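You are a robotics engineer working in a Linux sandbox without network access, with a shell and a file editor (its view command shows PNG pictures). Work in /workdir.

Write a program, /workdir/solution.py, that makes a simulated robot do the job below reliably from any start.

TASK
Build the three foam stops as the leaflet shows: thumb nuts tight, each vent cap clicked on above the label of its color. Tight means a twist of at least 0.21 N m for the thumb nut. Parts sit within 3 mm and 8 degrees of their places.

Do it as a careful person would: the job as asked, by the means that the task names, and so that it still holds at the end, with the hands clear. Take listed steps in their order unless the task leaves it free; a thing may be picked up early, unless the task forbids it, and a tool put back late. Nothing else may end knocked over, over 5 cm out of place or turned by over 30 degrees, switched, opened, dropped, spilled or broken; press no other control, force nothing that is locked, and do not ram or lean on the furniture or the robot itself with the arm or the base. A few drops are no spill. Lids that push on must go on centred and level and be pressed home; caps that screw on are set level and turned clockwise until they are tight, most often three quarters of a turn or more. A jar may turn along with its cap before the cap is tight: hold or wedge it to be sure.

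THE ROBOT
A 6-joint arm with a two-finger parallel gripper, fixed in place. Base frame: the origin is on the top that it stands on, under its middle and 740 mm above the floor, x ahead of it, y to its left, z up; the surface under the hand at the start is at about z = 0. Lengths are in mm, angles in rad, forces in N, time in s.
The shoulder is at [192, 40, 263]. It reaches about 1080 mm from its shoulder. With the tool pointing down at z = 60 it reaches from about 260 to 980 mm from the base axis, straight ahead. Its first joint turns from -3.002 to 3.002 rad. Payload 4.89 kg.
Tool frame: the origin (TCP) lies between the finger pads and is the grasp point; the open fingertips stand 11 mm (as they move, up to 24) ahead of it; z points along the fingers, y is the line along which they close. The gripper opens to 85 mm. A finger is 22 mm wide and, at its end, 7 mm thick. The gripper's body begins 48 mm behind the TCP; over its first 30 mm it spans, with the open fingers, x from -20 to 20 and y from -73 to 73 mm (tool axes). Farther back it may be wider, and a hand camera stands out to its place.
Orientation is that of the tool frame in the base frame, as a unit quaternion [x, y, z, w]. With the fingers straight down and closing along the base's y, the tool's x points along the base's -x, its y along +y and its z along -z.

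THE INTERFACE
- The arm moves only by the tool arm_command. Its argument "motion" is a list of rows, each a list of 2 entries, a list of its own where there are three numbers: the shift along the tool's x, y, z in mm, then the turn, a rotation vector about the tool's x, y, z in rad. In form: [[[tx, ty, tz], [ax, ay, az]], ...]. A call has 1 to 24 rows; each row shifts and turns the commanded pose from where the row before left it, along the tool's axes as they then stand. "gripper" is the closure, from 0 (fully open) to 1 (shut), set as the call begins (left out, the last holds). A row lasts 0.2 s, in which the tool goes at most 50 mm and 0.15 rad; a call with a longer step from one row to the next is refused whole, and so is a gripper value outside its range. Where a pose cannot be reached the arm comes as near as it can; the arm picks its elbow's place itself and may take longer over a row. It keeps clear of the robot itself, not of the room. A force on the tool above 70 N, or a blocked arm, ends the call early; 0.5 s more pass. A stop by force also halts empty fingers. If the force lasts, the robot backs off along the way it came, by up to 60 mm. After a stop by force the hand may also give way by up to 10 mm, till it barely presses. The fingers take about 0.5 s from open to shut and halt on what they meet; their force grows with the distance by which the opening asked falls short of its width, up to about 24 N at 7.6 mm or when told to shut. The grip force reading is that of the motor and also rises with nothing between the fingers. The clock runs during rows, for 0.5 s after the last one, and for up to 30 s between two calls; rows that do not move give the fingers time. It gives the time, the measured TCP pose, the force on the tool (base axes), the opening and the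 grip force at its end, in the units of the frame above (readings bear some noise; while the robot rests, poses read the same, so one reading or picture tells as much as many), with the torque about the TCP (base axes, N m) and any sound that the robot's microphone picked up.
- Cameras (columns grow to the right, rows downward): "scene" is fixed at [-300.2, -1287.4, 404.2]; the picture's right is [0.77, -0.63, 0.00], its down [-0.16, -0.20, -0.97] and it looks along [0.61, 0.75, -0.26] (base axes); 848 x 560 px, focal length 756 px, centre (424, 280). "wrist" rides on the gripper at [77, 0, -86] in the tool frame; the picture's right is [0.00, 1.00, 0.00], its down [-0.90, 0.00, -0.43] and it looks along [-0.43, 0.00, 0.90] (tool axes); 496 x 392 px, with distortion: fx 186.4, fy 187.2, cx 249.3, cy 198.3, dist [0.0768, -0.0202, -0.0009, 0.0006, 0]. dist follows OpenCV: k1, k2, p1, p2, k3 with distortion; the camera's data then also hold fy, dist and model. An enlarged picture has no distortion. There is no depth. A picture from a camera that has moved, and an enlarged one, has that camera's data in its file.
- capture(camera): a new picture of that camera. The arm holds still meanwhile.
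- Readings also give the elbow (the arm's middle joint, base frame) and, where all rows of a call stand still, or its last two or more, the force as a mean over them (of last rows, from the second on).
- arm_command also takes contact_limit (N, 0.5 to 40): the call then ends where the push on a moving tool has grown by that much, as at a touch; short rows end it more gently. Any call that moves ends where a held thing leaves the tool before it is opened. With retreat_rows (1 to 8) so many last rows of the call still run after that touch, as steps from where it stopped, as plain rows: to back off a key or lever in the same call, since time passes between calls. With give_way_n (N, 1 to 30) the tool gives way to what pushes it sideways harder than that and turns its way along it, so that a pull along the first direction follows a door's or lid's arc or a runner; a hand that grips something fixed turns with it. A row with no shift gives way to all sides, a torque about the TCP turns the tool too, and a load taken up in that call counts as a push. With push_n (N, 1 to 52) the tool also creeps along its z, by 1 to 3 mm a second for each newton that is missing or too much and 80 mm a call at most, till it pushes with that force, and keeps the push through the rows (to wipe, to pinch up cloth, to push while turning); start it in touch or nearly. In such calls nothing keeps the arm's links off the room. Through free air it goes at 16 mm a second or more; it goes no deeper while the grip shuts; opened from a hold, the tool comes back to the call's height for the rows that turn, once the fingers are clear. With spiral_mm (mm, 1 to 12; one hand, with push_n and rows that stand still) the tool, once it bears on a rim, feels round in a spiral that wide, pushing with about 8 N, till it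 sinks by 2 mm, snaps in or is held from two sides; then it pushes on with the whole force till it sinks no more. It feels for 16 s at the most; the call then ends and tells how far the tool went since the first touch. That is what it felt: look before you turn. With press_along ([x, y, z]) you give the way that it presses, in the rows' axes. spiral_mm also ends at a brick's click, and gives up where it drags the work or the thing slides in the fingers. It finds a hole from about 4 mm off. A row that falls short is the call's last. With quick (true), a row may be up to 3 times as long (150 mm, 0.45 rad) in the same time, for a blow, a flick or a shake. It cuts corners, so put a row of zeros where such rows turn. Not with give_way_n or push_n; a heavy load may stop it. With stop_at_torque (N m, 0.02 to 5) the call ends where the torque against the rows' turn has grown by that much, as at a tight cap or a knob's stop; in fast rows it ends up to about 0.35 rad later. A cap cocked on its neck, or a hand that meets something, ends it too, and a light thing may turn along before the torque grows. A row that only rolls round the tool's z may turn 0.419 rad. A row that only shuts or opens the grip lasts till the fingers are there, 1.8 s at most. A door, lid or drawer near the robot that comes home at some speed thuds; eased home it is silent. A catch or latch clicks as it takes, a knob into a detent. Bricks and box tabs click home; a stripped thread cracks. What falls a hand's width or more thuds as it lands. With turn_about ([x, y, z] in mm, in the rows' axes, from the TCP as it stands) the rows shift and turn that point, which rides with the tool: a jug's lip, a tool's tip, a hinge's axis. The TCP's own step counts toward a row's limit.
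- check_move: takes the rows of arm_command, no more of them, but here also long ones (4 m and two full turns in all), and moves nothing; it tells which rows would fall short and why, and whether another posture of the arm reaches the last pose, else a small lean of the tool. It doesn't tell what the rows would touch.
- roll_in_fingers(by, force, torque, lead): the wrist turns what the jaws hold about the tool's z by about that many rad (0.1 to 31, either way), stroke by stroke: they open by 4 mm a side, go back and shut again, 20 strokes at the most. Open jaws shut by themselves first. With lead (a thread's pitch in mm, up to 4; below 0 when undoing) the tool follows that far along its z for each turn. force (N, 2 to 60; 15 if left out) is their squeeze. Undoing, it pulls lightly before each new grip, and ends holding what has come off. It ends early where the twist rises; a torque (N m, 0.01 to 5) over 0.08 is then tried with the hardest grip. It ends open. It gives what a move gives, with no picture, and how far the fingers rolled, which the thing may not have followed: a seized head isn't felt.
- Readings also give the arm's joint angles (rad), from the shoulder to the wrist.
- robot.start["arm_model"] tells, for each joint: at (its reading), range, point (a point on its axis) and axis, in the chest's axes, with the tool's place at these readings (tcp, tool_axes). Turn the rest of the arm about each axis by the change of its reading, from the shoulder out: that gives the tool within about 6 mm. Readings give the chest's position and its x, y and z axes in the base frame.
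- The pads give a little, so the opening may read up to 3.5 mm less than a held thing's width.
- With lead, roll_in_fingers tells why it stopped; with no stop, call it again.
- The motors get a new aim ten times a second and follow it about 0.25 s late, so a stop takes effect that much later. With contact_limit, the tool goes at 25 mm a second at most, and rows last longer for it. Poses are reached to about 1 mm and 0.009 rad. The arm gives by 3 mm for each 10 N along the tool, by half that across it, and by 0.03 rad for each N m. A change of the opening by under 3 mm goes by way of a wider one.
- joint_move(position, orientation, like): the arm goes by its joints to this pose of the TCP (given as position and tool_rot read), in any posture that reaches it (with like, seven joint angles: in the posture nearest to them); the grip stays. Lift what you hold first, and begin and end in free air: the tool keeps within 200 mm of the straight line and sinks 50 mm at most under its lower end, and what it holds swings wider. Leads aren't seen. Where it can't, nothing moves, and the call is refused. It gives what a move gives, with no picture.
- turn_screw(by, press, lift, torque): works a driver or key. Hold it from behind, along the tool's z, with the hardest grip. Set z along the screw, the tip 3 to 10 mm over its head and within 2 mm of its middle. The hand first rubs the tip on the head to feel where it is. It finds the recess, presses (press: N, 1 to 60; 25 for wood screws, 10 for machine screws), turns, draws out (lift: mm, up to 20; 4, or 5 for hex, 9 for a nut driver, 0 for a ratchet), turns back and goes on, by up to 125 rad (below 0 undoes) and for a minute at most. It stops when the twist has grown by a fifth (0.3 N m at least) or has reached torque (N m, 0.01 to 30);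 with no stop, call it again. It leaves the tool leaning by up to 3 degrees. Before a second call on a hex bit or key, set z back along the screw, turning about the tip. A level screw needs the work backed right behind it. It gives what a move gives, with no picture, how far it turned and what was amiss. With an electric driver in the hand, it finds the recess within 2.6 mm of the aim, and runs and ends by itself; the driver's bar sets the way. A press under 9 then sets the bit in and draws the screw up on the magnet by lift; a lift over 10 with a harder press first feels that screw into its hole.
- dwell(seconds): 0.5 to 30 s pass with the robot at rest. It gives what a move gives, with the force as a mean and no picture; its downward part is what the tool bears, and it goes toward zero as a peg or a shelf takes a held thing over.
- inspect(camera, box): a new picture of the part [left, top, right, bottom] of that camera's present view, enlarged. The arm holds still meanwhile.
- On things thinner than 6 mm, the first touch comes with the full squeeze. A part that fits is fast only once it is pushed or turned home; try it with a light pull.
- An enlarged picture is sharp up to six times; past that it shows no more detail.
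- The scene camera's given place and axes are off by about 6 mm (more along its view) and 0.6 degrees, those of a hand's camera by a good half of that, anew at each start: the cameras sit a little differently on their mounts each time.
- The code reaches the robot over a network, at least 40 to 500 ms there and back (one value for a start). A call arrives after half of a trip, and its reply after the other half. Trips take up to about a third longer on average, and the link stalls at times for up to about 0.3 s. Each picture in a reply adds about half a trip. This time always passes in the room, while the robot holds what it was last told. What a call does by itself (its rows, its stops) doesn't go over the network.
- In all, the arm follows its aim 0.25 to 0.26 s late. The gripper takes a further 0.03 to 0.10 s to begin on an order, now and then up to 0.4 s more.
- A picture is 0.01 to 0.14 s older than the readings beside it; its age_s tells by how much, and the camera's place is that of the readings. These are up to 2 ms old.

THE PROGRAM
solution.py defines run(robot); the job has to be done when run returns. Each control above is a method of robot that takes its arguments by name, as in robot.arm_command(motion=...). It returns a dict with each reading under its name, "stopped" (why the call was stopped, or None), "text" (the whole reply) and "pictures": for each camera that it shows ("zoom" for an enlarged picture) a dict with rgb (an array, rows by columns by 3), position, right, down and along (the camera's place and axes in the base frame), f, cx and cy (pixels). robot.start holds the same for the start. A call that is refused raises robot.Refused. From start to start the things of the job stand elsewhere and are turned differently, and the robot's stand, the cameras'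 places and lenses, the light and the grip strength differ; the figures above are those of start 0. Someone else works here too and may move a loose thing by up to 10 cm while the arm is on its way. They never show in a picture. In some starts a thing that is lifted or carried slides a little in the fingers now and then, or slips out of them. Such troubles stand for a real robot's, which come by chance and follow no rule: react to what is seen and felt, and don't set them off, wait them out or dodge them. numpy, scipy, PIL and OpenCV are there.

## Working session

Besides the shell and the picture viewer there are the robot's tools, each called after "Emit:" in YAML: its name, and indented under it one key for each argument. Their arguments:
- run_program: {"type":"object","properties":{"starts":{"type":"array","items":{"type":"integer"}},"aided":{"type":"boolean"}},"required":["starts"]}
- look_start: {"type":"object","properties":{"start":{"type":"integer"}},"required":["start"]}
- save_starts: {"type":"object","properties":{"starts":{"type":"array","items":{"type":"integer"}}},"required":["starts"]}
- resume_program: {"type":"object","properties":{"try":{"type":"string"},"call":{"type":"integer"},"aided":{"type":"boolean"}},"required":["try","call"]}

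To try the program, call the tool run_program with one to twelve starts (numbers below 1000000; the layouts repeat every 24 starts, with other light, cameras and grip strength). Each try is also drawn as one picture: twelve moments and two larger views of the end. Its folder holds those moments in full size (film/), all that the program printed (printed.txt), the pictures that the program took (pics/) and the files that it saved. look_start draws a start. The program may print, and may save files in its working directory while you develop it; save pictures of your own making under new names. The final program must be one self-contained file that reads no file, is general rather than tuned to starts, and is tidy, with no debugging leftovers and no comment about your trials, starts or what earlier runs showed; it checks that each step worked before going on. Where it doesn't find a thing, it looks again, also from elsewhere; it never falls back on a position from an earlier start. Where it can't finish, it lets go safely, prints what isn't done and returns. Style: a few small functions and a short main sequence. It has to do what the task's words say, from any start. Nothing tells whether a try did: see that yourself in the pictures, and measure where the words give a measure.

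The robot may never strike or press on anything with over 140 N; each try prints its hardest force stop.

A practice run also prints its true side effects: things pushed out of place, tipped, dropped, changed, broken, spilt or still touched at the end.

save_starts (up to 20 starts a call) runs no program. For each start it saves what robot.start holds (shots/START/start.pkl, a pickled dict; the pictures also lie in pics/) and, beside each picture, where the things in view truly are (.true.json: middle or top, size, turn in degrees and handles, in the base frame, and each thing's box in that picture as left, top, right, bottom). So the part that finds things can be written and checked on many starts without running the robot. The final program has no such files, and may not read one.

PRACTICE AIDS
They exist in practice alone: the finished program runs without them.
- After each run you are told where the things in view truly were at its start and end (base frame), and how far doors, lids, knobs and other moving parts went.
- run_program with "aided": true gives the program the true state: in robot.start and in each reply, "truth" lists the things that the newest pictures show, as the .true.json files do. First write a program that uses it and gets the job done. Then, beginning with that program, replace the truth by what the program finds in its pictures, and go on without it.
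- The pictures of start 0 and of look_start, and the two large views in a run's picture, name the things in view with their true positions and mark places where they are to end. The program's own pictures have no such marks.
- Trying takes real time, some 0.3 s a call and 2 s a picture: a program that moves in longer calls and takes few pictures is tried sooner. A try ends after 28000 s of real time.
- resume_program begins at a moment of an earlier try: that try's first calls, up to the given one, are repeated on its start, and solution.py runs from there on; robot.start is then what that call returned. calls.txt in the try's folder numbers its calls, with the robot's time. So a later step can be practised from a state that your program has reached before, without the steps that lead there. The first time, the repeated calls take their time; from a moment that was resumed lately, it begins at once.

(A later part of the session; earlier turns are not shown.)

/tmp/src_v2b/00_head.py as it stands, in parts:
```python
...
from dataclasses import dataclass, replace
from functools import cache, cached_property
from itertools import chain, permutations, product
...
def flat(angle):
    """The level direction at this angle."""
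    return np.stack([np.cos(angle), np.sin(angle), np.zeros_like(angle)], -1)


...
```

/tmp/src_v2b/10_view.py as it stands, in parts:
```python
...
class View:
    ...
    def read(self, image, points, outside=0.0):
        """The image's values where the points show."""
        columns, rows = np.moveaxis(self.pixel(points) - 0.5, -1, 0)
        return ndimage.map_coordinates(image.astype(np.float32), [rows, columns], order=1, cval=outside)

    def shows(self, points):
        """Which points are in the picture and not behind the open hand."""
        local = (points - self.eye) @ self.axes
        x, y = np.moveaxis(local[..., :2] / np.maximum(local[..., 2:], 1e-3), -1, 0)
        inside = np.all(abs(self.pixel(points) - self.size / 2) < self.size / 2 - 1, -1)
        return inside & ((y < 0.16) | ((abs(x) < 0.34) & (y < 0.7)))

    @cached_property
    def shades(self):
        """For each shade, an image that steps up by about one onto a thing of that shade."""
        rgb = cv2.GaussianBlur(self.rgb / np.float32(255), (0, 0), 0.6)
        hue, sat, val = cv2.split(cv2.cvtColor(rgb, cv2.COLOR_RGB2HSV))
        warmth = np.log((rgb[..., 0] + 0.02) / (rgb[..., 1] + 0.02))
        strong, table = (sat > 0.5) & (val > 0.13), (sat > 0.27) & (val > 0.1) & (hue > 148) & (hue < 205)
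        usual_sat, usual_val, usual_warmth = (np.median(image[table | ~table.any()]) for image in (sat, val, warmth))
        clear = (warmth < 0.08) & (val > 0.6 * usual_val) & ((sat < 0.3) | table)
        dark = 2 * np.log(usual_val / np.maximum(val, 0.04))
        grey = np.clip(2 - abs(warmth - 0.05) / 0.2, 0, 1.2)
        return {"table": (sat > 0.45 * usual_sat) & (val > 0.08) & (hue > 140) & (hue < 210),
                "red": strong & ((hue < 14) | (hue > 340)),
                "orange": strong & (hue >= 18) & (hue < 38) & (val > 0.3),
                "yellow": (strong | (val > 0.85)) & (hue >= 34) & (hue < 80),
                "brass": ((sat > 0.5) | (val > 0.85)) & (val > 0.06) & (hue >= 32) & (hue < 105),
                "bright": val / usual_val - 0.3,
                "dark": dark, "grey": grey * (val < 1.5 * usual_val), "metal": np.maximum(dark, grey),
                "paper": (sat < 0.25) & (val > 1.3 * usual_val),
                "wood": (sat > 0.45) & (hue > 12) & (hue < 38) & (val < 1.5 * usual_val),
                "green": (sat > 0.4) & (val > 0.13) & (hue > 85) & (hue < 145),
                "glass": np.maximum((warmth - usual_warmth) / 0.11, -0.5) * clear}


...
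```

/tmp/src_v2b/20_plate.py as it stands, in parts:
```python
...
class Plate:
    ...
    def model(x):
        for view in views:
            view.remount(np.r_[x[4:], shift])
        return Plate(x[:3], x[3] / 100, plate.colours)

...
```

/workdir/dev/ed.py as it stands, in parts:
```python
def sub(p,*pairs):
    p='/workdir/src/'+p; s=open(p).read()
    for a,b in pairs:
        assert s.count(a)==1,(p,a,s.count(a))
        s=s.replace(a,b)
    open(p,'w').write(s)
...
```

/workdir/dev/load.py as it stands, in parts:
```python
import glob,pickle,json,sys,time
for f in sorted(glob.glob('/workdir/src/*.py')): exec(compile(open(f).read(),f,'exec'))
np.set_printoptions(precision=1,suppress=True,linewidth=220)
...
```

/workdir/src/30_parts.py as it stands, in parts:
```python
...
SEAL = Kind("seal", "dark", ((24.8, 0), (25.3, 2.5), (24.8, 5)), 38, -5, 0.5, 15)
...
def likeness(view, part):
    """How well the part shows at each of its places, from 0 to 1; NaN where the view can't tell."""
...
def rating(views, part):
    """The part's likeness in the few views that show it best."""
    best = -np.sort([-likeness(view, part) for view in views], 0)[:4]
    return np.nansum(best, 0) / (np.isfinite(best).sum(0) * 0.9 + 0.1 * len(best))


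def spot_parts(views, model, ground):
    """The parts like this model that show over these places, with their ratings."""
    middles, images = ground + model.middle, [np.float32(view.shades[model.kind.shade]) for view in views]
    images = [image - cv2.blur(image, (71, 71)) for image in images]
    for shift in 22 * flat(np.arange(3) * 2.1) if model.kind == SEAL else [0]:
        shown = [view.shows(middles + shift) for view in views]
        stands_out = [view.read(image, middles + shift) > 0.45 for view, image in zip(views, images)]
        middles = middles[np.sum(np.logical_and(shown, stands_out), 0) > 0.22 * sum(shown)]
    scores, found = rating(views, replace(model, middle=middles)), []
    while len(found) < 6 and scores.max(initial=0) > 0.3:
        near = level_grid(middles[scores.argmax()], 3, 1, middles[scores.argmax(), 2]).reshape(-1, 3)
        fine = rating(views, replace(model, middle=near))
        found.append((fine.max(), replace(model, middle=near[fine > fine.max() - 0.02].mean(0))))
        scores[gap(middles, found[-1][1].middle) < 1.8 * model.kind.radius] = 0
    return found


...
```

View /workdir/dev/m1.png

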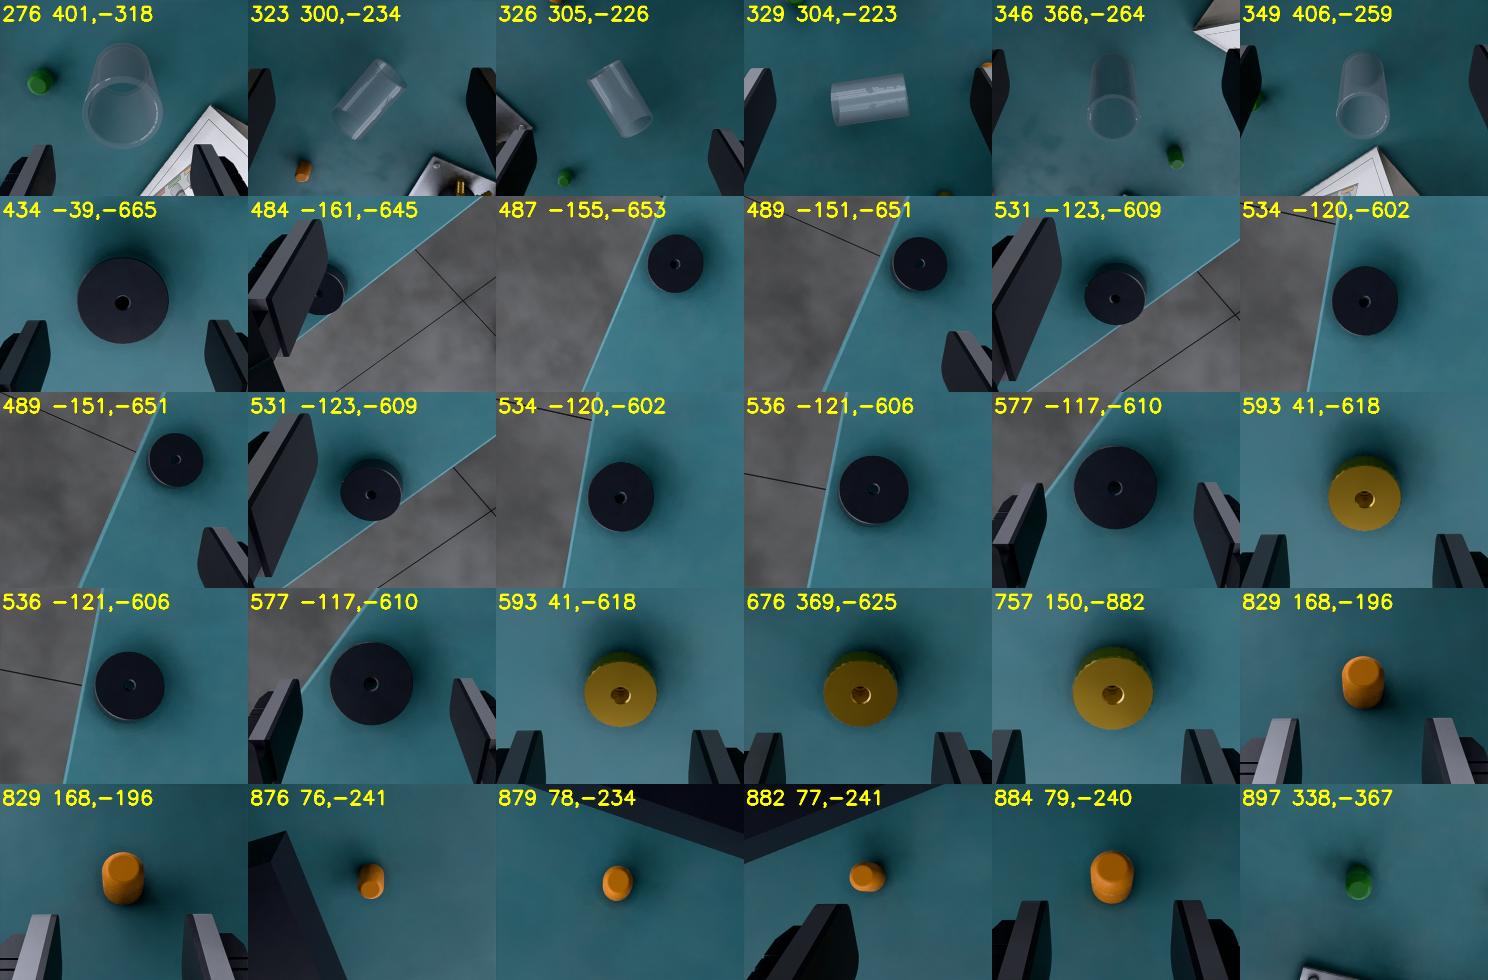

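View /workdir/dev/m2.png

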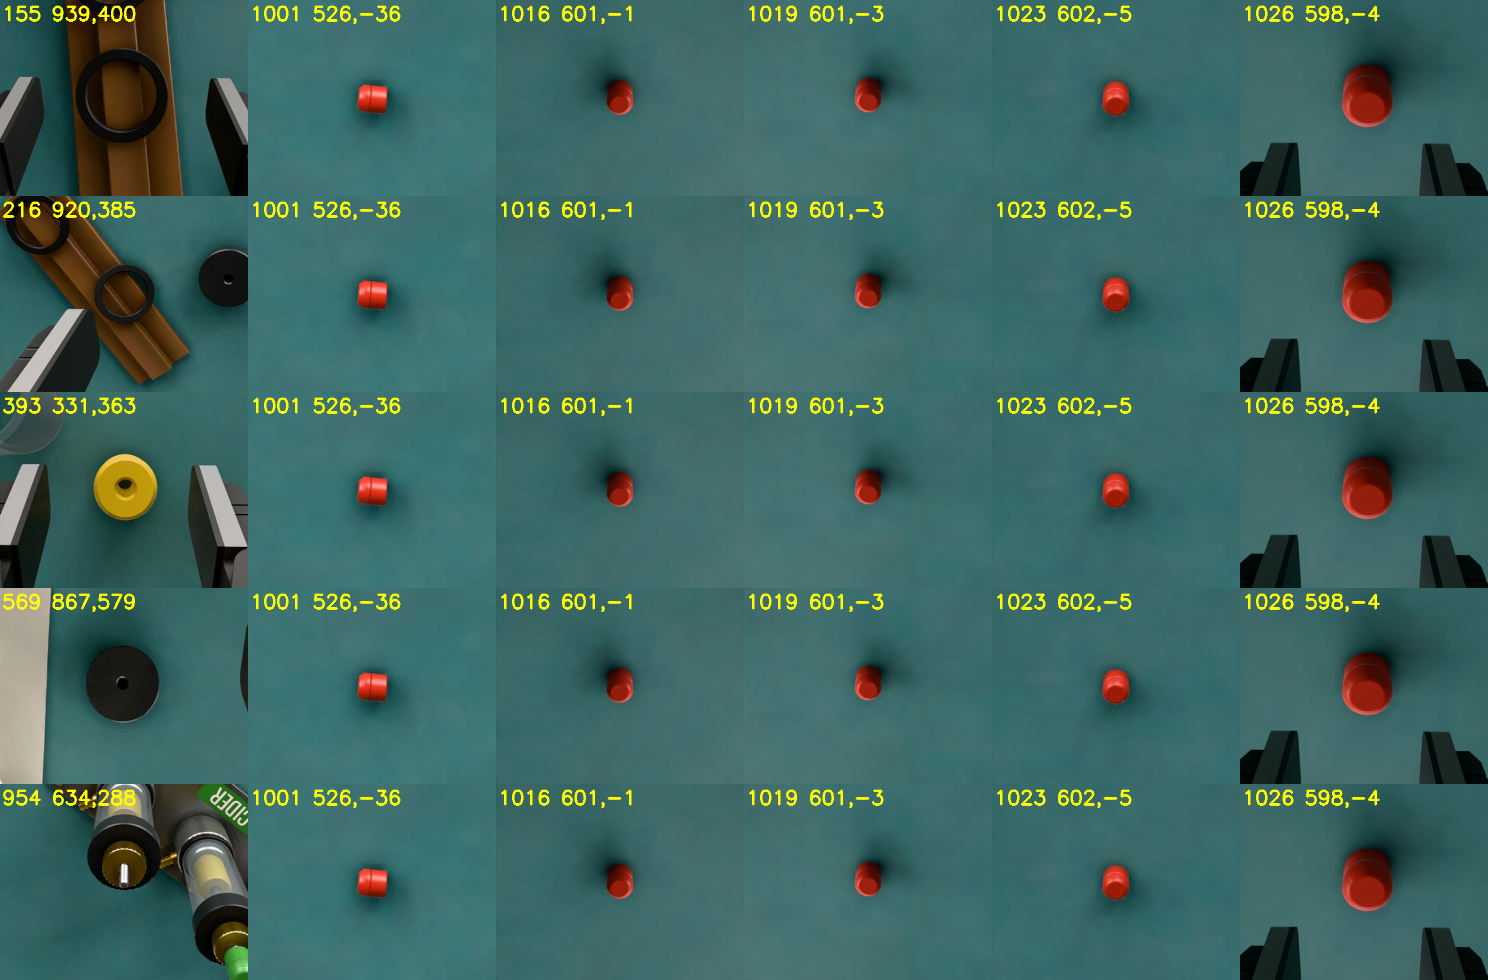

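Emit:
run_program:
  starts: [313,314,315,316,317,319,320,322,323,324,326,327]

```text
start 313: the program ran to its end; ended at 1718 s after 685 calls; force stops 0; side effects: none; picture: runs/027_start313/film.png
truly, at the start (base frame, mm): chamber seal middle [342.0, -750.0, 18.0], turned -77.0 degrees; float middle [375.0, -391.0, 18.0], turned 92.0 degrees; sight tube middle [114.0, -260.0, 40.0], turned 179.0 degrees; chamber head middle [414.0, -498.0, 11.0], turned 136.0 degrees; chamber seal middle [358.0, -818.0, 18.0], turned -77.0 degrees; float middle [338.0, -470.0, 18.0], turned 85.0 degrees; sight tube middle [261.0, -186.0, 40.0], turned 65.0 degrees; chamber head middle [320.0, -607.0, 11.0], turned 33.0 degrees; chamber seal middle [373.0, -886.0, 18.0], turned -77.0 degrees; float middle [56.0, -447.0, 18.0], turned 166.0 degrees; sight tube middle [460.0, -241.0, 40.0], turned -98.0 degrees; chamber head middle [44.0, -649.0, 11.0], turned 126.0 degrees; thumb nut middle [201.0, -887.0, 7.0], turned 179.0 degrees; orange vent cap middle [401.0, -166.0, 10.0], turned 152.0 degrees; thumb nut middle [267.0, -433.0, 7.0], turned -61.0 degrees; green vent cap middle [345.0, -248.0, 10.0], turned 125.0 degrees
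truly, at the end (base frame, mm): chamber seal middle [205.0, -402.0, 40.0], turned 21.0 degrees; float middle [206.0, -402.0, 68.0], turned 137.0 degrees; sight tube middle [205.0, -598.0, 83.0], turned 165.0 degrees; chamber head middle [205.0, -402.0, 126.0], turned 76.0 degrees; chamber seal middle [205.0, -500.0, 40.0], turned -159.0 degrees; float middle [204.0, -598.0, 68.0], turned 71.0 degrees; sight tube middle [206.0, -500.0, 83.0], turned 27.0 degrees; chamber head middle [206.0, -500.0, 126.0], turned 17.0 degrees; chamber seal middle [205.0, -597.0, 40.0], turned 43.0 degrees; float middle [205.0, -499.0, 68.0], turned -96.0 degrees; sight tube middle [205.0, -402.0, 83.0], turned -143.0 degrees; chamber head middle [205.0, -597.0, 126.0], turned 141.0 degrees; thumb nut middle [205.0, -402.0, 143.0], turned 144.0 degrees; orange vent cap middle [205.0, -402.0, 166.0], turned 110.0 degrees; thumb nut middle [205.0, -598.0, 143.0], turned -178.0 degrees; green vent cap middle [205.0, -500.0, 166.0], turned 96.0 degrees
sight tube, foam stop 1: it is not where it was
The three foam stops are built.

start 314: the program did not end by itself; ended at 178 s after 98 calls; force stops 0; side effects: none; picture: runs/027_start314/film.png
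truly, at the start (base frame, mm): chamber seal middle [857.0, -205.0, 18.0], turned -46.0 degrees; float middle [389.0, 184.0, 18.0], turned -179.0 degrees; sight tube middle [702.0, -105.0, 40.0], turned 39.0 degrees; chamber head middle [718.0, -200.0, 11.0], turned 79.0 degrees; chamber seal middle [906.0, -255.0, 18.0], turned -46.0 degrees; float middle [339.0, -259.0, 18.0], turned -34.0 degrees; sight tube middle [433.0, 123.0, 40.0], turned -41.0 degrees; chamber head middle [831.0, -503.0, 11.0], turned 2.0 degrees; chamber seal middle [954.0, -306.0, 18.0], turned -46.0 degrees; float middle [390.0, -18.0, 18.0], turned -111.0 degrees; sight tube middle [277.0, -218.0, 40.0], turned 44.0 degrees; chamber head middle [777.0, -332.0, 11.0], turned 78.0 degrees; thumb nut middle [572.0, -428.0, 7.0], turned 63.0 degrees; orange vent cap middle [442.0, -309.0, 10.0], turned -140.0 degrees; thumb nut middle [1035.0, -339.0, 7.0], turned 143.0 degrees; green vent cap middle [633.0, -69.0, 10.0], turned 150.0 degrees
truly, at the end (base frame, mm): chamber seal middle [857.0, -205.0, 18.0], turned -46.0 degrees; float middle [389.0, 184.0, 18.0], turned -179.0 degrees; sight tube middle [702.0, -105.0, 40.0], turned 39.0 degrees; chamber head middle [718.0, -200.0, 11.0], turned 79.0 degrees; chamber seal middle [906.0, -255.0, 18.0], turned -46.0 degrees; float middle [339.0, -259.0, 18.0], turned -34.0 degrees; sight tube middle [433.0, 123.0, 40.0], turned -41.0 degrees; chamber head middle [831.0, -503.0, 11.0], turned 2.0 degrees; chamber seal middle [954.0, -306.0, 18.0], turned -46.0 degrees; float middle [390.0, -18.0, 18.0], turned -111.0 degrees; sight tube middle [277.0, -218.0, 40.0], turned 44.0 degrees; chamber head middle [777.0, -332.0, 11.0],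 turned 78.0 degrees; thumb nut middle [572.0, -428.0, 7.0], turned 63.0 degrees; orange vent cap middle [442.0, -309.0, 10.0], turned -140.0 degrees; thumb nut middle [1035.0, -339.0, 7.0], turned 143.0 degrees; green vent cap middle [633.0, -69.0, 10.0], turned 150.0 degrees

start 315: the program ran to its end; ended at 1890 s after 661 calls; force stops 0; side effects: none; picture: runs/027_start315/film.png
truly, at the start (base frame, mm): chamber seal middle [749.0, -158.0, 18.0], turned -55.0 degrees; float middle [341.0, -136.0, 18.0], turned 37.0 degrees; sight tube middle [320.0, -238.0, 40.0], turned -70.0 degrees; chamber head middle [781.0, -375.0, 11.0], turned 52.0 degrees; chamber seal middle [790.0, -215.0, 18.0], turned -55.0 degrees; float middle [265.0, 169.0, 18.0], turned -158.0 degrees; sight tube middle [456.0, 300.0, 40.0], turned 48.0 degrees; chamber head middle [656.0, -122.0, 11.0], turned -86.0 degrees; chamber seal middle [830.0, -272.0, 18.0], turned -55.0 degrees; float middle [487.0, 123.0, 18.0], turned 16.0 degrees; sight tube middle [532.0, 4.0, 40.0], turned -146.0 degrees; chamber head middle [916.0, -211.0, 11.0], turned -34.0 degrees; thumb nut middle [590.0, -323.0, 7.0], turned -96.0 degrees; orange vent cap middle [423.0, 89.0, 10.0], turned -113.0 degrees; thumb nut middle [727.0, -52.0, 7.0], turned 46.0 degrees; green vent cap middle [514.0, -261.0, 10.0], turned -158.0 degrees
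truly, at the end (base frame, mm): chamber seal middle [429.0, -68.0, 40.0], turned -11.0 degrees; float middle [568.0, -206.0, 68.0], turned 30.0 degrees; sight tube middle [568.0, -207.0, 83.0], turned -41.0 degrees; chamber head middle [568.0, -206.0, 126.0], turned 52.0 degrees; chamber seal middle [499.0, -137.0, 40.0], turned 6.0 degrees; float middle [430.0, -68.0, 68.0], turned -143.0 degrees; sight tube middle [430.0, -68.0, 83.0], turned -4.0 degrees; chamber head middle [429.0, -68.0, 126.0], turned -94.0 degrees; chamber seal middle [568.0, -207.0, 40.0], turned -9.0 degrees; float middle [499.0, -137.0, 68.0], turned 39.0 degrees; sight tube middle [498.0, -138.0, 83.0], turned -168.0 degrees; chamber head middle [498.0, -138.0, 126.0], turned -82.0 degrees; thumb nut middle [499.0, -138.0, 143.0], turned -124.0 degrees; orange vent cap middle [429.0, -68.0, 166.0], turned -143.0 degrees; thumb nut middle [429.0, -68.0, 143.0], turned -48.0 degrees; green vent cap middle [499.0, -138.0, 166.0], turned -61.0 degrees
head, foam stop 2: stopped in row 8: the held thing left the tool
red vent cap, foam stop 3: stopped in row 19: the held thing left the tool
The three foam stops are built.

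start 316: the program ran to its end; ended at 1733 s after 705 calls; force stops 0; side effects: none; picture: runs/027_start316/film.png
truly, at the start (base frame, mm): chamber seal middle [886.0, -248.0, 18.0], turned -43.0 degrees; float middle [445.0, -398.0, 18.0], turned 138.0 degrees; sight tube middle [397.0, -345.0, 40.0], turned -56.0 degrees; chamber head middle [696.0, -184.0, 11.0], turned -89.0 degrees; chamber seal middle [937.0, -296.0, 18.0], turned -43.0 degrees; float middle [420.0, -39.0, 18.0], turned -67.0 degrees; sight tube middle [323.0, -172.0, 40.0], turned 173.0 degrees; chamber head middle [776.0, -363.0, 11.0], turned -45.0 degrees; chamber seal middle [988.0, -344.0, 18.0], turned -43.0 degrees; float middle [372.0, 62.0, 18.0], turned -60.0 degrees; sight tube middle [541.0, -108.0, 40.0], turned 145.0 degrees; chamber head middle [581.0, -574.0, 11.0], turned -113.0 degrees; thumb nut middle [521.0, -427.0, 7.0], turned 139.0 degrees; orange vent cap middle [385.0, -416.0, 10.0], turned 58.0 degrees; thumb nut middle [657.0, -118.0, 7.0], turned -110.0 degrees; green vent cap middle [615.0, -93.0, 10.0], turned 80.0 degrees
truly, at the end (base frame, mm): chamber seal middle [500.0, -210.0, 40.0], turned 78.0 degrees; float middle [639.0, -349.0, 68.0], turned 154.0 degrees; sight tube middle [638.0, -348.0, 83.0], turned -41.0 degrees; chamber head middle [500.0, -209.0, 126.0], turned -104.0 degrees; chamber seal middle [570.0, -279.0, 40.0], turned -147.0 degrees; float middle [570.0, -279.0, 68.0], turned -14.0 degrees; sight tube middle [501.0, -210.0, 83.0], turned -171.0 degrees; chamber head middle [570.0, -279.0, 126.0], turned -53.0 degrees; chamber seal middle [639.0, -349.0, 40.0], turned 137.0 degrees; float middle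 [499.0, -210.0, 68.0], turned -67.0 degrees; sight tube middle [570.0, -279.0, 83.0], turned 130.0 degrees; chamber head middle [638.0, -349.0, 126.0], turned -98.0 degrees; thumb nut middle [569.0, -279.0, 143.0], turned 119.0 degrees; orange vent cap middle [500.0, -210.0, 166.0], turned 79.0 degrees; thumb nut middle [500.0, -210.0, 143.0], turned -170.0 degrees; green vent cap middle [569.0, -279.0, 166.0], turned 59.0 degrees
float, foam stop 1: stopped in row 14: the held thing left the tool
The three foam stops are built.

start 317: the program ran to its end; ended at 1925 s after 769 calls; force stops 0; side effects: none; picture: runs/027_start317/film.png
truly, at the start (base frame, mm): chamber seal middle [867.0, -275.0, 18.0], turned -49.0 degrees; float middle [326.0, -310.0, 18.0], turned 96.0 degrees; sight tube middle [261.0, -159.0, 40.0], turned -67.0 degrees; chamber head middle [427.0, -292.0, 11.0], turned 113.0 degrees; chamber seal middle [912.0, -328.0, 18.0], turned -49.0 degrees; float middle [394.0, 139.0, 18.0], turned -26.0 degrees; sight tube middle [596.0, -168.0, 40.0], turned -80.0 degrees; chamber head middle [537.0, -525.0, 11.0], turned 63.0 degrees; chamber seal middle [958.0, -381.0, 18.0], turned -49.0 degrees; float middle [359.0, -96.0, 18.0], turned -123.0 degrees; sight tube middle [488.0, -71.0, 40.0], turned -126.0 degrees; chamber head middle [731.0, -285.0, 11.0], turned -162.0 degrees; thumb nut middle [687.0, -145.0, 7.0], turned 104.0 degrees; orange vent cap middle [433.0, -97.0, 10.0], turned -33.0 degrees; thumb nut middle [537.0, -425.0, 7.0], turned -7.0 degrees; green vent cap middle [648.0, -204.0, 10.0], turned 133.0 degrees
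truly, at the end (base frame, mm): chamber seal middle [500.0, -210.0, 40.0], turned 72.0 degrees; float middle [638.0, -349.0, 68.0], turned 102.0 degrees; sight tube middle [500.0, -210.0, 83.0], turned -52.0 degrees; chamber head middle [500.0, -210.0, 126.0], turned 174.0 degrees; chamber seal middle [569.0, -280.0, 40.0], turned -139.0 degrees; float middle [500.0, -209.0, 68.0], turned -4.0 degrees; sight tube middle [639.0, -348.0, 83.0], turned -95.0 degrees; chamber head middle [639.0, -348.0, 126.0], turned 102.0 degrees; chamber seal middle [638.0, -349.0, 40.0], turned 146.0 degrees; float middle [569.0, -280.0, 68.0], turned -52.0 degrees; sight tube middle [569.0, -279.0, 83.0], turned -142.0 degrees; chamber head middle [570.0, -279.0, 126.0], turned -179.0 degrees; thumb nut middle [500.0, -210.0, 143.0], turned 52.0 degrees; orange vent cap middle [500.0, -210.0, 166.0], turned -38.0 degrees; thumb nut middle [639.0, -348.0, 143.0], turned -27.0 degrees; green vent cap middle [569.0, -279.0, 166.0], turned 124.0 degrees
float, foam stop 3: the fingers missed it
head, foam stop 3: stopped in row 9: the held thing left the tool
The three foam stops are built.

start 319: the program did not end by itself; ended at 171 s after 97 calls; force stops 0; side effects: none; picture: runs/027_start319/film.png
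truly, at the start (base frame, mm): chamber seal middle [788.0, 454.0, 18.0], turned -13.0 degrees; float middle [592.0, 83.0, 18.0], turned 96.0 degrees; sight tube middle [364.0, 215.0, 40.0], turned -43.0 degrees; chamber head middle [876.0, 55.0, 11.0], turned -113.0 degrees; chamber seal middle [856.0, 438.0, 18.0], turned -13.0 degrees; float middle [382.0, 396.0, 18.0], turned -56.0 degrees; sight tube middle [577.0, 371.0, 40.0], turned 156.0 degrees; chamber head middle [879.0, 158.0, 11.0], turned 164.0 degrees; chamber seal middle [924.0, 422.0, 18.0], turned -13.0 degrees; float middle [696.0, 432.0, 18.0], turned 90.0 degrees; sight tube middle [320.0, 479.0, 40.0], turned -21.0 degrees; chamber head middle [978.0, 256.0, 11.0], turned -152.0 degrees; thumb nut middle [870.0, 262.0, 7.0], turned -105.0 degrees; orange vent cap middle [751.0, 345.0, 10.0], turned -69.0 degrees; thumb nut middle [1079.0, 266.0, 7.0], turned 7.0 degrees; green vent cap middle [620.0, 457.0, 10.0], turned -12.0 degrees
truly, at the end (base frame, mm): chamber seal middle [788.0, 454.0, 18.0], turned -13.0 degrees; float middle [592.0, 83.0, 18.0], turned 96.0 degrees; sight tube middle [364.0, 215.0, 40.0], turned -43.0 degrees; chamber head middle [876.0, 55.0, 11.0], turned -113.0 degrees; chamber seal middle [856.0, 438.0, 18.0], turned -13.0 degrees; float middle [382.0, 396.0, 18.0], turned -56.0 degrees; sight tube middle [577.0, 371.0, 40.0], turned 156.0 degrees; chamber head middle [879.0, 158.0, 11.0], turned 164.0 degrees; chamber seal middle [924.0, 422.0, 18.0], turned -13.0 degrees; float middle [696.0, 432.0, 18.0], turned 90.0 degrees; sight tube middle [320.0, 479.0, 40.0], turned -21.0 degrees; chamber head middle [978.0, 256.0, 11.0], turned -152.0 degrees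; thumb nut middle [870.0, 262.0, 7.0], turned -105.0 degrees; orange vent cap middle [751.0, 345.0, 10.0], turned -69.0 degrees; thumb nut middle [1079.0, 266.0, 7.0], turned 7.0 degrees; green vent cap middle [620.0, 457.0, 10.0], turned -12.0 degrees

start 320: the program did not end by itself; ended at 191 s after 98 calls; force stops 0; side effects: none; picture: runs/027_start320/film.png
truly, at the start (base frame, mm): chamber seal middle [891.0, -313.0, 18.0], turned -76.0 degrees; float middle [567.0, -109.0, 18.0], turned -142.0 degrees; sight tube middle [478.0, 98.0, 40.0], turned -13.0 degrees; chamber head middle [754.0, -532.0, 11.0], turned -27.0 degrees; chamber seal middle [908.0, -381.0, 18.0], turned -76.0 degrees; float middle [729.0, -284.0, 18.0], turned 5.0 degrees; sight tube middle [458.0, -40.0, 40.0], turned 83.0 degrees; chamber head middle [997.0, -251.0, 11.0], turned 98.0 degrees; chamber seal middle [925.0, -449.0, 18.0], turned -76.0 degrees; float middle [311.0, -164.0, 18.0], turned -2.0 degrees; sight tube middle [230.0, -190.0, 40.0], turned 24.0 degrees; chamber head middle [716.0, -443.0, 11.0], turned -61.0 degrees; thumb nut middle [370.0, -317.0, 7.0], turned -134.0 degrees; orange vent cap middle [549.0, 158.0, 10.0], turned -169.0 degrees; thumb nut middle [559.0, -557.0, 7.0], turned 41.0 degrees; green vent cap middle [484.0, -106.0, 10.0], turned -169.0 degrees
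truly, at the end (base frame, mm): chamber seal middle [891.0, -313.0, 18.0], turned -76.0 degrees; float middle [567.0, -109.0, 18.0], turned -142.0 degrees; sight tube middle [478.0, 98.0, 40.0], turned -13.0 degrees; chamber head middle [754.0, -532.0, 11.0], turned -27.0 degrees; chamber seal middle [908.0, -381.0, 18.0], turned -76.0 degrees; float middle [729.0, -284.0, 18.0], turned 5.0 degrees; sight tube middle [458.0, -40.0, 40.0], turned 83.0 degrees; chamber head middle [997.0, -251.0, 11.0], turned 98.0 degrees; chamber seal middle [925.0, -449.0, 18.0], turned -76.0 degrees; float middle [311.0, -164.0, 18.0], turned -2.0 degrees; sight tube middle [230.0, -190.0, 40.0], turned 24.0 degrees; chamber head middle [716.0, -443.0, 11.0], turned -61.0 degrees; thumb nut middle [370.0, -317.0, 7.0], turned -134.0 degrees; orange vent cap middle [549.0, 158.0, 10.0], turned -169.0 degrees; thumb nut middle [559.0, -557.0, 7.0], turned 41.0 degrees; green vent cap middle [484.0, -106.0, 10.0], turned -169.0 degrees

start 322: the program ran to its end; ended at 1561 s after 628 calls; force stops 0; side effects: none; picture: runs/027_start322/film.png
truly, at the start (base frame, mm): chamber seal middle [438.0, -152.0, 18.0], turned -141.0 degrees; float middle [771.0, 232.0, 18.0], turned 177.0 degrees; sight tube middle [791.0, 473.0, 40.0], turned 90.0 degrees; chamber head middle [241.0, -27.0, 11.0], turned 24.0 degrees; chamber seal middle [383.0, -197.0, 18.0], turned -141.0 degrees; float middle [745.0, 352.0, 18.0], turned -116.0 degrees; sight tube middle [659.0, 423.0, 40.0], turned 8.0 degrees; chamber head middle [268.0, 204.0, 11.0], turned 85.0 degrees; chamber seal middle [329.0, -241.0, 18.0], turned -141.0 degrees; float middle [866.0,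 276.0, 18.0], turned 38.0 degrees; sight tube middle [680.0, 171.0, 40.0], turned 86.0 degrees; chamber head middle [200.0, -163.0, 11.0], turned -101.0 degrees; thumb nut middle [612.0, 109.0, 7.0], turned 135.0 degrees; orange vent cap middle [707.0, 105.0, 10.0], turned 34.0 degrees; thumb nut middle [351.0, -13.0, 7.0], turned 8.0 degrees; green vent cap middle [591.0, 316.0, 10.0], turned 173.0 degrees
truly, at the end (base frame, mm): chamber seal middle [569.0, 207.0, 40.0], turned -133.0 degrees; float middle [430.0, 68.0, 68.0], turned 163.0 degrees; sight tube middle [567.0, 208.0, 83.0], turned 71.0 degrees; chamber head middle [498.0, 138.0, 126.0], turned 62.0 degrees; chamber seal middle [499.0, 138.0, 40.0], turned -66.0 degrees; float middle [498.0, 137.0, 68.0], turned -131.0 degrees; sight tube middle [499.0, 138.0, 83.0], turned -15.0 degrees; chamber head middle [568.0, 208.0, 126.0], turned 80.0 degrees; chamber seal middle [429.0, 69.0, 40.0], turned -58.0 degrees; float middle [568.0, 208.0, 68.0], turned -53.0 degrees; sight tube middle [429.0, 69.0, 83.0], turned 79.0 degrees; chamber head middle [429.0, 68.0, 126.0], turned -71.0 degrees; thumb nut middle [568.0, 207.0, 143.0], turned 92.0 degrees; orange vent cap middle [568.0, 207.0, 166.0], turned 40.0 degrees; thumb nut middle [429.0, 69.0, 143.0], turned 2.0 degrees; green vent cap middle [498.0, 138.0, 166.0], turned 146.0 degrees
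The three foam stops are built.

start 323: the program ran to its end; ended at 1943 s after 768 calls; force stops 0; side effects: none; picture: runs/027_start323/film.png
truly, at the start (base frame, mm): chamber seal middle [791.0, 356.0, 18.0], turned 5.0 degrees; float middle [613.0, 23.0, 18.0], turned -124.0 degrees; sight tube middle [489.0, 116.0, 40.0], turned -99.0 degrees; chamber head middle [649.0, 340.0, 11.0], turned -92.0 degrees; chamber seal middle [861.0, 362.0, 18.0], turned 5.0 degrees; float middle [716.0, 363.0, 18.0], turned 143.0 degrees; sight tube middle [236.0, 160.0, 40.0], turned -43.0 degrees; chamber head middle [797.0, 43.0, 11.0], turned -82.0 degrees; chamber seal middle [931.0, 368.0, 18.0], turned 5.0 degrees; float middle [494.0, 269.0, 18.0], turned -6.0 degrees; sight tube middle [280.0, 430.0, 40.0], turned -53.0 degrees; chamber head middle [864.0, 242.0, 11.0], turned -38.0 degrees; thumb nut middle [639.0, 78.0, 7.0], turned 144.0 degrees; orange vent cap middle [384.0, 395.0, 10.0], turned -144.0 degrees; thumb nut middle [954.0, 455.0, 7.0], turned -1.0 degrees; green vent cap middle [483.0, 3.0, 10.0], turned 51.0 degrees
truly, at the end (base frame, mm): chamber seal middle [502.0, 205.0, 40.0], turned 110.0 degrees; float middle [502.0, 205.0, 68.0], turned -41.0 degrees; sight tube middle [698.0, 204.0, 83.0], turned -114.0 degrees; chamber head middle [503.0, 205.0, 126.0], turned -97.0 degrees; chamber seal middle [600.0, 206.0, 40.0], turned -78.0 degrees; float middle [600.0, 205.0, 68.0], turned -164.0 degrees; sight tube middle [502.0, 205.0, 83.0], turned -43.0 degrees; chamber head middle [600.0, 205.0, 126.0], turned -67.0 degrees; chamber seal middle [698.0, 205.0, 40.0], turned -156.0 degrees; float middle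 [699.0, 205.0, 68.0], turned -97.0 degrees; sight tube middle [600.0, 205.0, 83.0], turned -93.0 degrees; chamber head middle [698.0, 205.0, 126.0], turned -38.0 degrees; thumb nut middle [502.0, 205.0, 143.0], turned 126.0 degrees; orange vent cap middle [502.0, 205.0, 166.0], turned -175.0 degrees; thumb nut middle [698.0, 205.0, 143.0], turned 93.0 degrees; green vent cap middle [600.0, 205.0, 166.0], turned 74.0 degrees
seal, foam stop 3: stopped in row 15: the held thing left the tool
sight tube, foam stop 2: it did not go all the way on
head, foam stop 1: it did not go all the way on
The three foam stops are built.

start 324: the program ran to its end; ended at 2006 s after 704 calls; force stops 0; side effects: none; picture: runs/027_start324/film.png
truly, at the start (base frame, mm): chamber seal middle [791.0, -230.0, 18.0], turned -57.0 degrees; float middle [593.0, -44.0, 18.0], turned -177.0 degrees; sight tube middle [617.0, -111.0, 40.0], turned 145.0 degrees; chamber head middle [424.0, -325.0, 11.0], turned 134.0 degrees; chamber seal middle [829.0, -288.0, 18.0], turned -57.0 degrees; float middle [397.0, -70.0, 18.0], turned 159.0 degrees; sight tube middle [542.0, 53.0, 40.0], turned -21.0 degrees; chamber head middle [774.0, -514.0, 11.0], turned 145.0 degrees; chamber seal middle [867.0, -347.0, 18.0], turned -57.0 degrees; float middle [410.0, 19.0, 18.0], turned 147.0 degrees; sight tube middle [392.0, 194.0, 40.0], turned -53.0 degrees; chamber head middle [1010.0, -197.0, 11.0], turned 30.0 degrees; thumb nut middle [391.0, -189.0, 7.0], turned 176.0 degrees; orange vent cap middle [510.0, -288.0, 10.0], turned -107.0 degrees; thumb nut middle [735.0, -187.0, 7.0], turned 18.0 degrees; green vent cap middle [699.0, -147.0, 10.0], turned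 -171.0 degrees
truly, at the end (base frame, mm): chamber seal middle [500.0, -139.0, 40.0], turned 11.0 degrees; float middle [639.0, -278.0, 68.0], turned 101.0 degrees; sight tube middle [639.0, -277.0, 83.0], turned 132.0 degrees; chamber head middle [500.0, -140.0, 126.0], turned -127.0 degrees; chamber seal middle [569.0, -208.0, 40.0], turned 49.0 degrees; float middle [569.0, -209.0, 68.0], turned -89.0 degrees; sight tube middle [569.0, -209.0, 83.0], turned -49.0 degrees; chamber head middle [569.0, -208.0, 126.0], turned 153.0 degrees; chamber seal middle [639.0, -277.0, 40.0], turned -177.0 degrees; float middle [501.0, -140.0, 68.0], turned -168.0 degrees; sight tube middle [500.0, -140.0, 83.0], turned -95.0 degrees; chamber head middle [638.0, -277.0, 126.0], turned 135.0 degrees; thumb nut middle [500.0, -139.0, 143.0], turned 158.0 degrees; orange vent cap middle [500.0, -139.0, 166.0], turned -159.0 degrees; thumb nut middle [569.0, -208.0, 143.0], turned -24.0 degrees; green vent cap middle [569.0, -208.0, 166.0], turned 175.0 degrees
sight tube, foam stop 2: it did not go all the way on
sight tube, foam stop 3: it did not go all the way on
head, foam stop 1: stopped in row 10: the held thing left the tool
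The three foam stops are built.

start 326: the program ran to its end; ended at 1911 s after 719 calls; force stops 0; side effects: none; picture: runs/027_start326/film.png
truly, at the start (base frame, mm): chamber seal middle [773.0, -186.0, 18.0], turned -49.0 degrees; float middle [593.0, -143.0, 18.0], turned -158.0 degrees; sight tube middle [521.0, 7.0, 40.0], turned -76.0 degrees; chamber head middle [462.0, -354.0, 11.0], turned -62.0 degrees; chamber seal middle [819.0, -238.0, 18.0], turned -49.0 degrees; float middle [505.0, -74.0, 18.0], turned 175.0 degrees; sight tube middle [377.0, 198.0, 40.0], turned 88.0 degrees; chamber head middle [694.0, -358.0, 11.0], turned 42.0 degrees; chamber seal middle [865.0, -291.0, 18.0], turned -49.0 degrees; float middle [398.0, -286.0, 18.0], turned -66.0 degrees; sight tube middle [279.0, -37.0, 40.0], turned -42.0 degrees; chamber head middle [778.0, -327.0, 11.0], turned -73.0 degrees; thumb nut middle [514.0, -461.0, 7.0], turned 153.0 degrees; orange vent cap middle [449.0, 94.0, 10.0], turned 123.0 degrees; thumb nut middle [800.0, -470.0, 7.0], turned -117.0 degrees; green vent cap middle [250.0, -143.0, 10.0], turned -177.0 degrees
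truly, at the end (base frame, mm): chamber seal middle [430.0, -139.0, 40.0], turned 56.0 degrees; float middle [568.0, -278.0, 68.0], turned 88.0 degrees; sight tube middle [499.0, -209.0, 83.0], turned -106.0 degrees; chamber head middle [430.0, -140.0, 126.0], turned -48.0 degrees; chamber seal middle [499.0, -209.0, 40.0], turned 41.0 degrees; float middle [429.0, -140.0, 68.0], turned -132.0 degrees; sight tube middle [430.0, -140.0, 83.0], turned 43.0 degrees; chamber head middle [499.0, -209.0, 126.0], turned 33.0 degrees; chamber seal middle [568.0, -278.0, 40.0], turned 11.0 degrees; float middle [499.0, -209.0, 68.0], turned 17.0 degrees; sight tube middle [567.0, -278.0, 83.0], turned -49.0 degrees; chamber head middle [568.0, -278.0, 126.0], turned -80.0 degrees; thumb nut middle [429.0, -139.0, 143.0], turned 143.0 degrees; orange vent cap middle [429.0, -139.0, 166.0], turned 90.0 degrees; thumb nut middle [568.0, -278.0, 143.0], turned -155.0 degrees; green vent cap middle [499.0, -208.0, 166.0], turned -158.0 degrees
float, foam stop 3: the fingers missed it
float, foam stop 3: stopped in row 15: the held thing left the tool
The three foam stops are built.

start 327: the program ran to its end; ended at 1720 s after 638 calls; force stops 0; side effects: none; picture: runs/027_start327/film.png
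truly, at the start (base frame, mm): chamber seal middle [848.0, -258.0, 18.0], turned -44.0 degrees; float middle [405.0, -299.0, 18.0], turned 96.0 degrees; sight tube middle [604.0, -78.0, 40.0], turned -157.0 degrees; chamber head middle [691.0, -596.0, 11.0], turned -38.0 degrees; chamber seal middle [898.0, -307.0, 18.0], turned -44.0 degrees; float middle [653.0, -218.0, 18.0], turned 1.0 degrees; sight tube middle [297.0, -117.0, 40.0], turned 39.0 degrees; chamber head middle [1058.0, -327.0, 11.0], turned -134.0 degrees; chamber seal middle [949.0, -355.0, 18.0], turned -44.0 degrees; float middle [569.0, -166.0, 18.0], turned -161.0 degrees; sight tube middle [677.0, -127.0, 40.0], turned 85.0 degrees; chamber head middle [849.0, -432.0, 11.0], turned -47.0 degrees; thumb nut middle [472.0, -325.0, 7.0], turned -84.0 degrees; orange vent cap middle [504.0, -377.0, 10.0], turned -24.0 degrees; thumb nut middle [781.0, -230.0, 7.0], turned 127.0 degrees; green vent cap middle [376.0, -169.0, 10.0], turned 156.0 degrees
truly, at the end (base frame, mm): chamber seal middle [500.0, -210.0, 40.0], turned 68.0 degrees; float middle [500.0, -209.0, 68.0], turned 178.0 degrees; sight tube middle [569.0, -279.0, 83.0], turned -180.0 degrees; chamber head middle [569.0, -279.0, 126.0], turned -31.0 degrees; chamber seal middle [569.0, -279.0, 40.0], turned -126.0 degrees; float middle [638.0, -348.0, 68.0], turned -11.0 degrees; sight tube middle [500.0, -209.0, 83.0], turned 54.0 degrees; chamber head middle [639.0, -349.0, 126.0], turned -142.0 degrees; chamber seal middle [639.0, -348.0, 40.0], turned 78.0 degrees; float middle [570.0, -279.0, 68.0], turned 168.0 degrees; sight tube middle [639.0, -349.0, 83.0], turned 62.0 degrees; chamber head middle [500.0, -210.0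, 126.0], turned -34.0 degrees; thumb nut middle [500.0, -210.0, 143.0], turned 172.0 degrees; orange vent cap middle [500.0, -210.0, 166.0], turned -17.0 degrees; thumb nut middle [569.0, -279.0, 143.0], turned 78.0 degrees; green vent cap middle [569.0, -279.0, 166.0], turned 163.0 degrees
head, foam stop 1: it is not where it was
The three foam stops are built.
```

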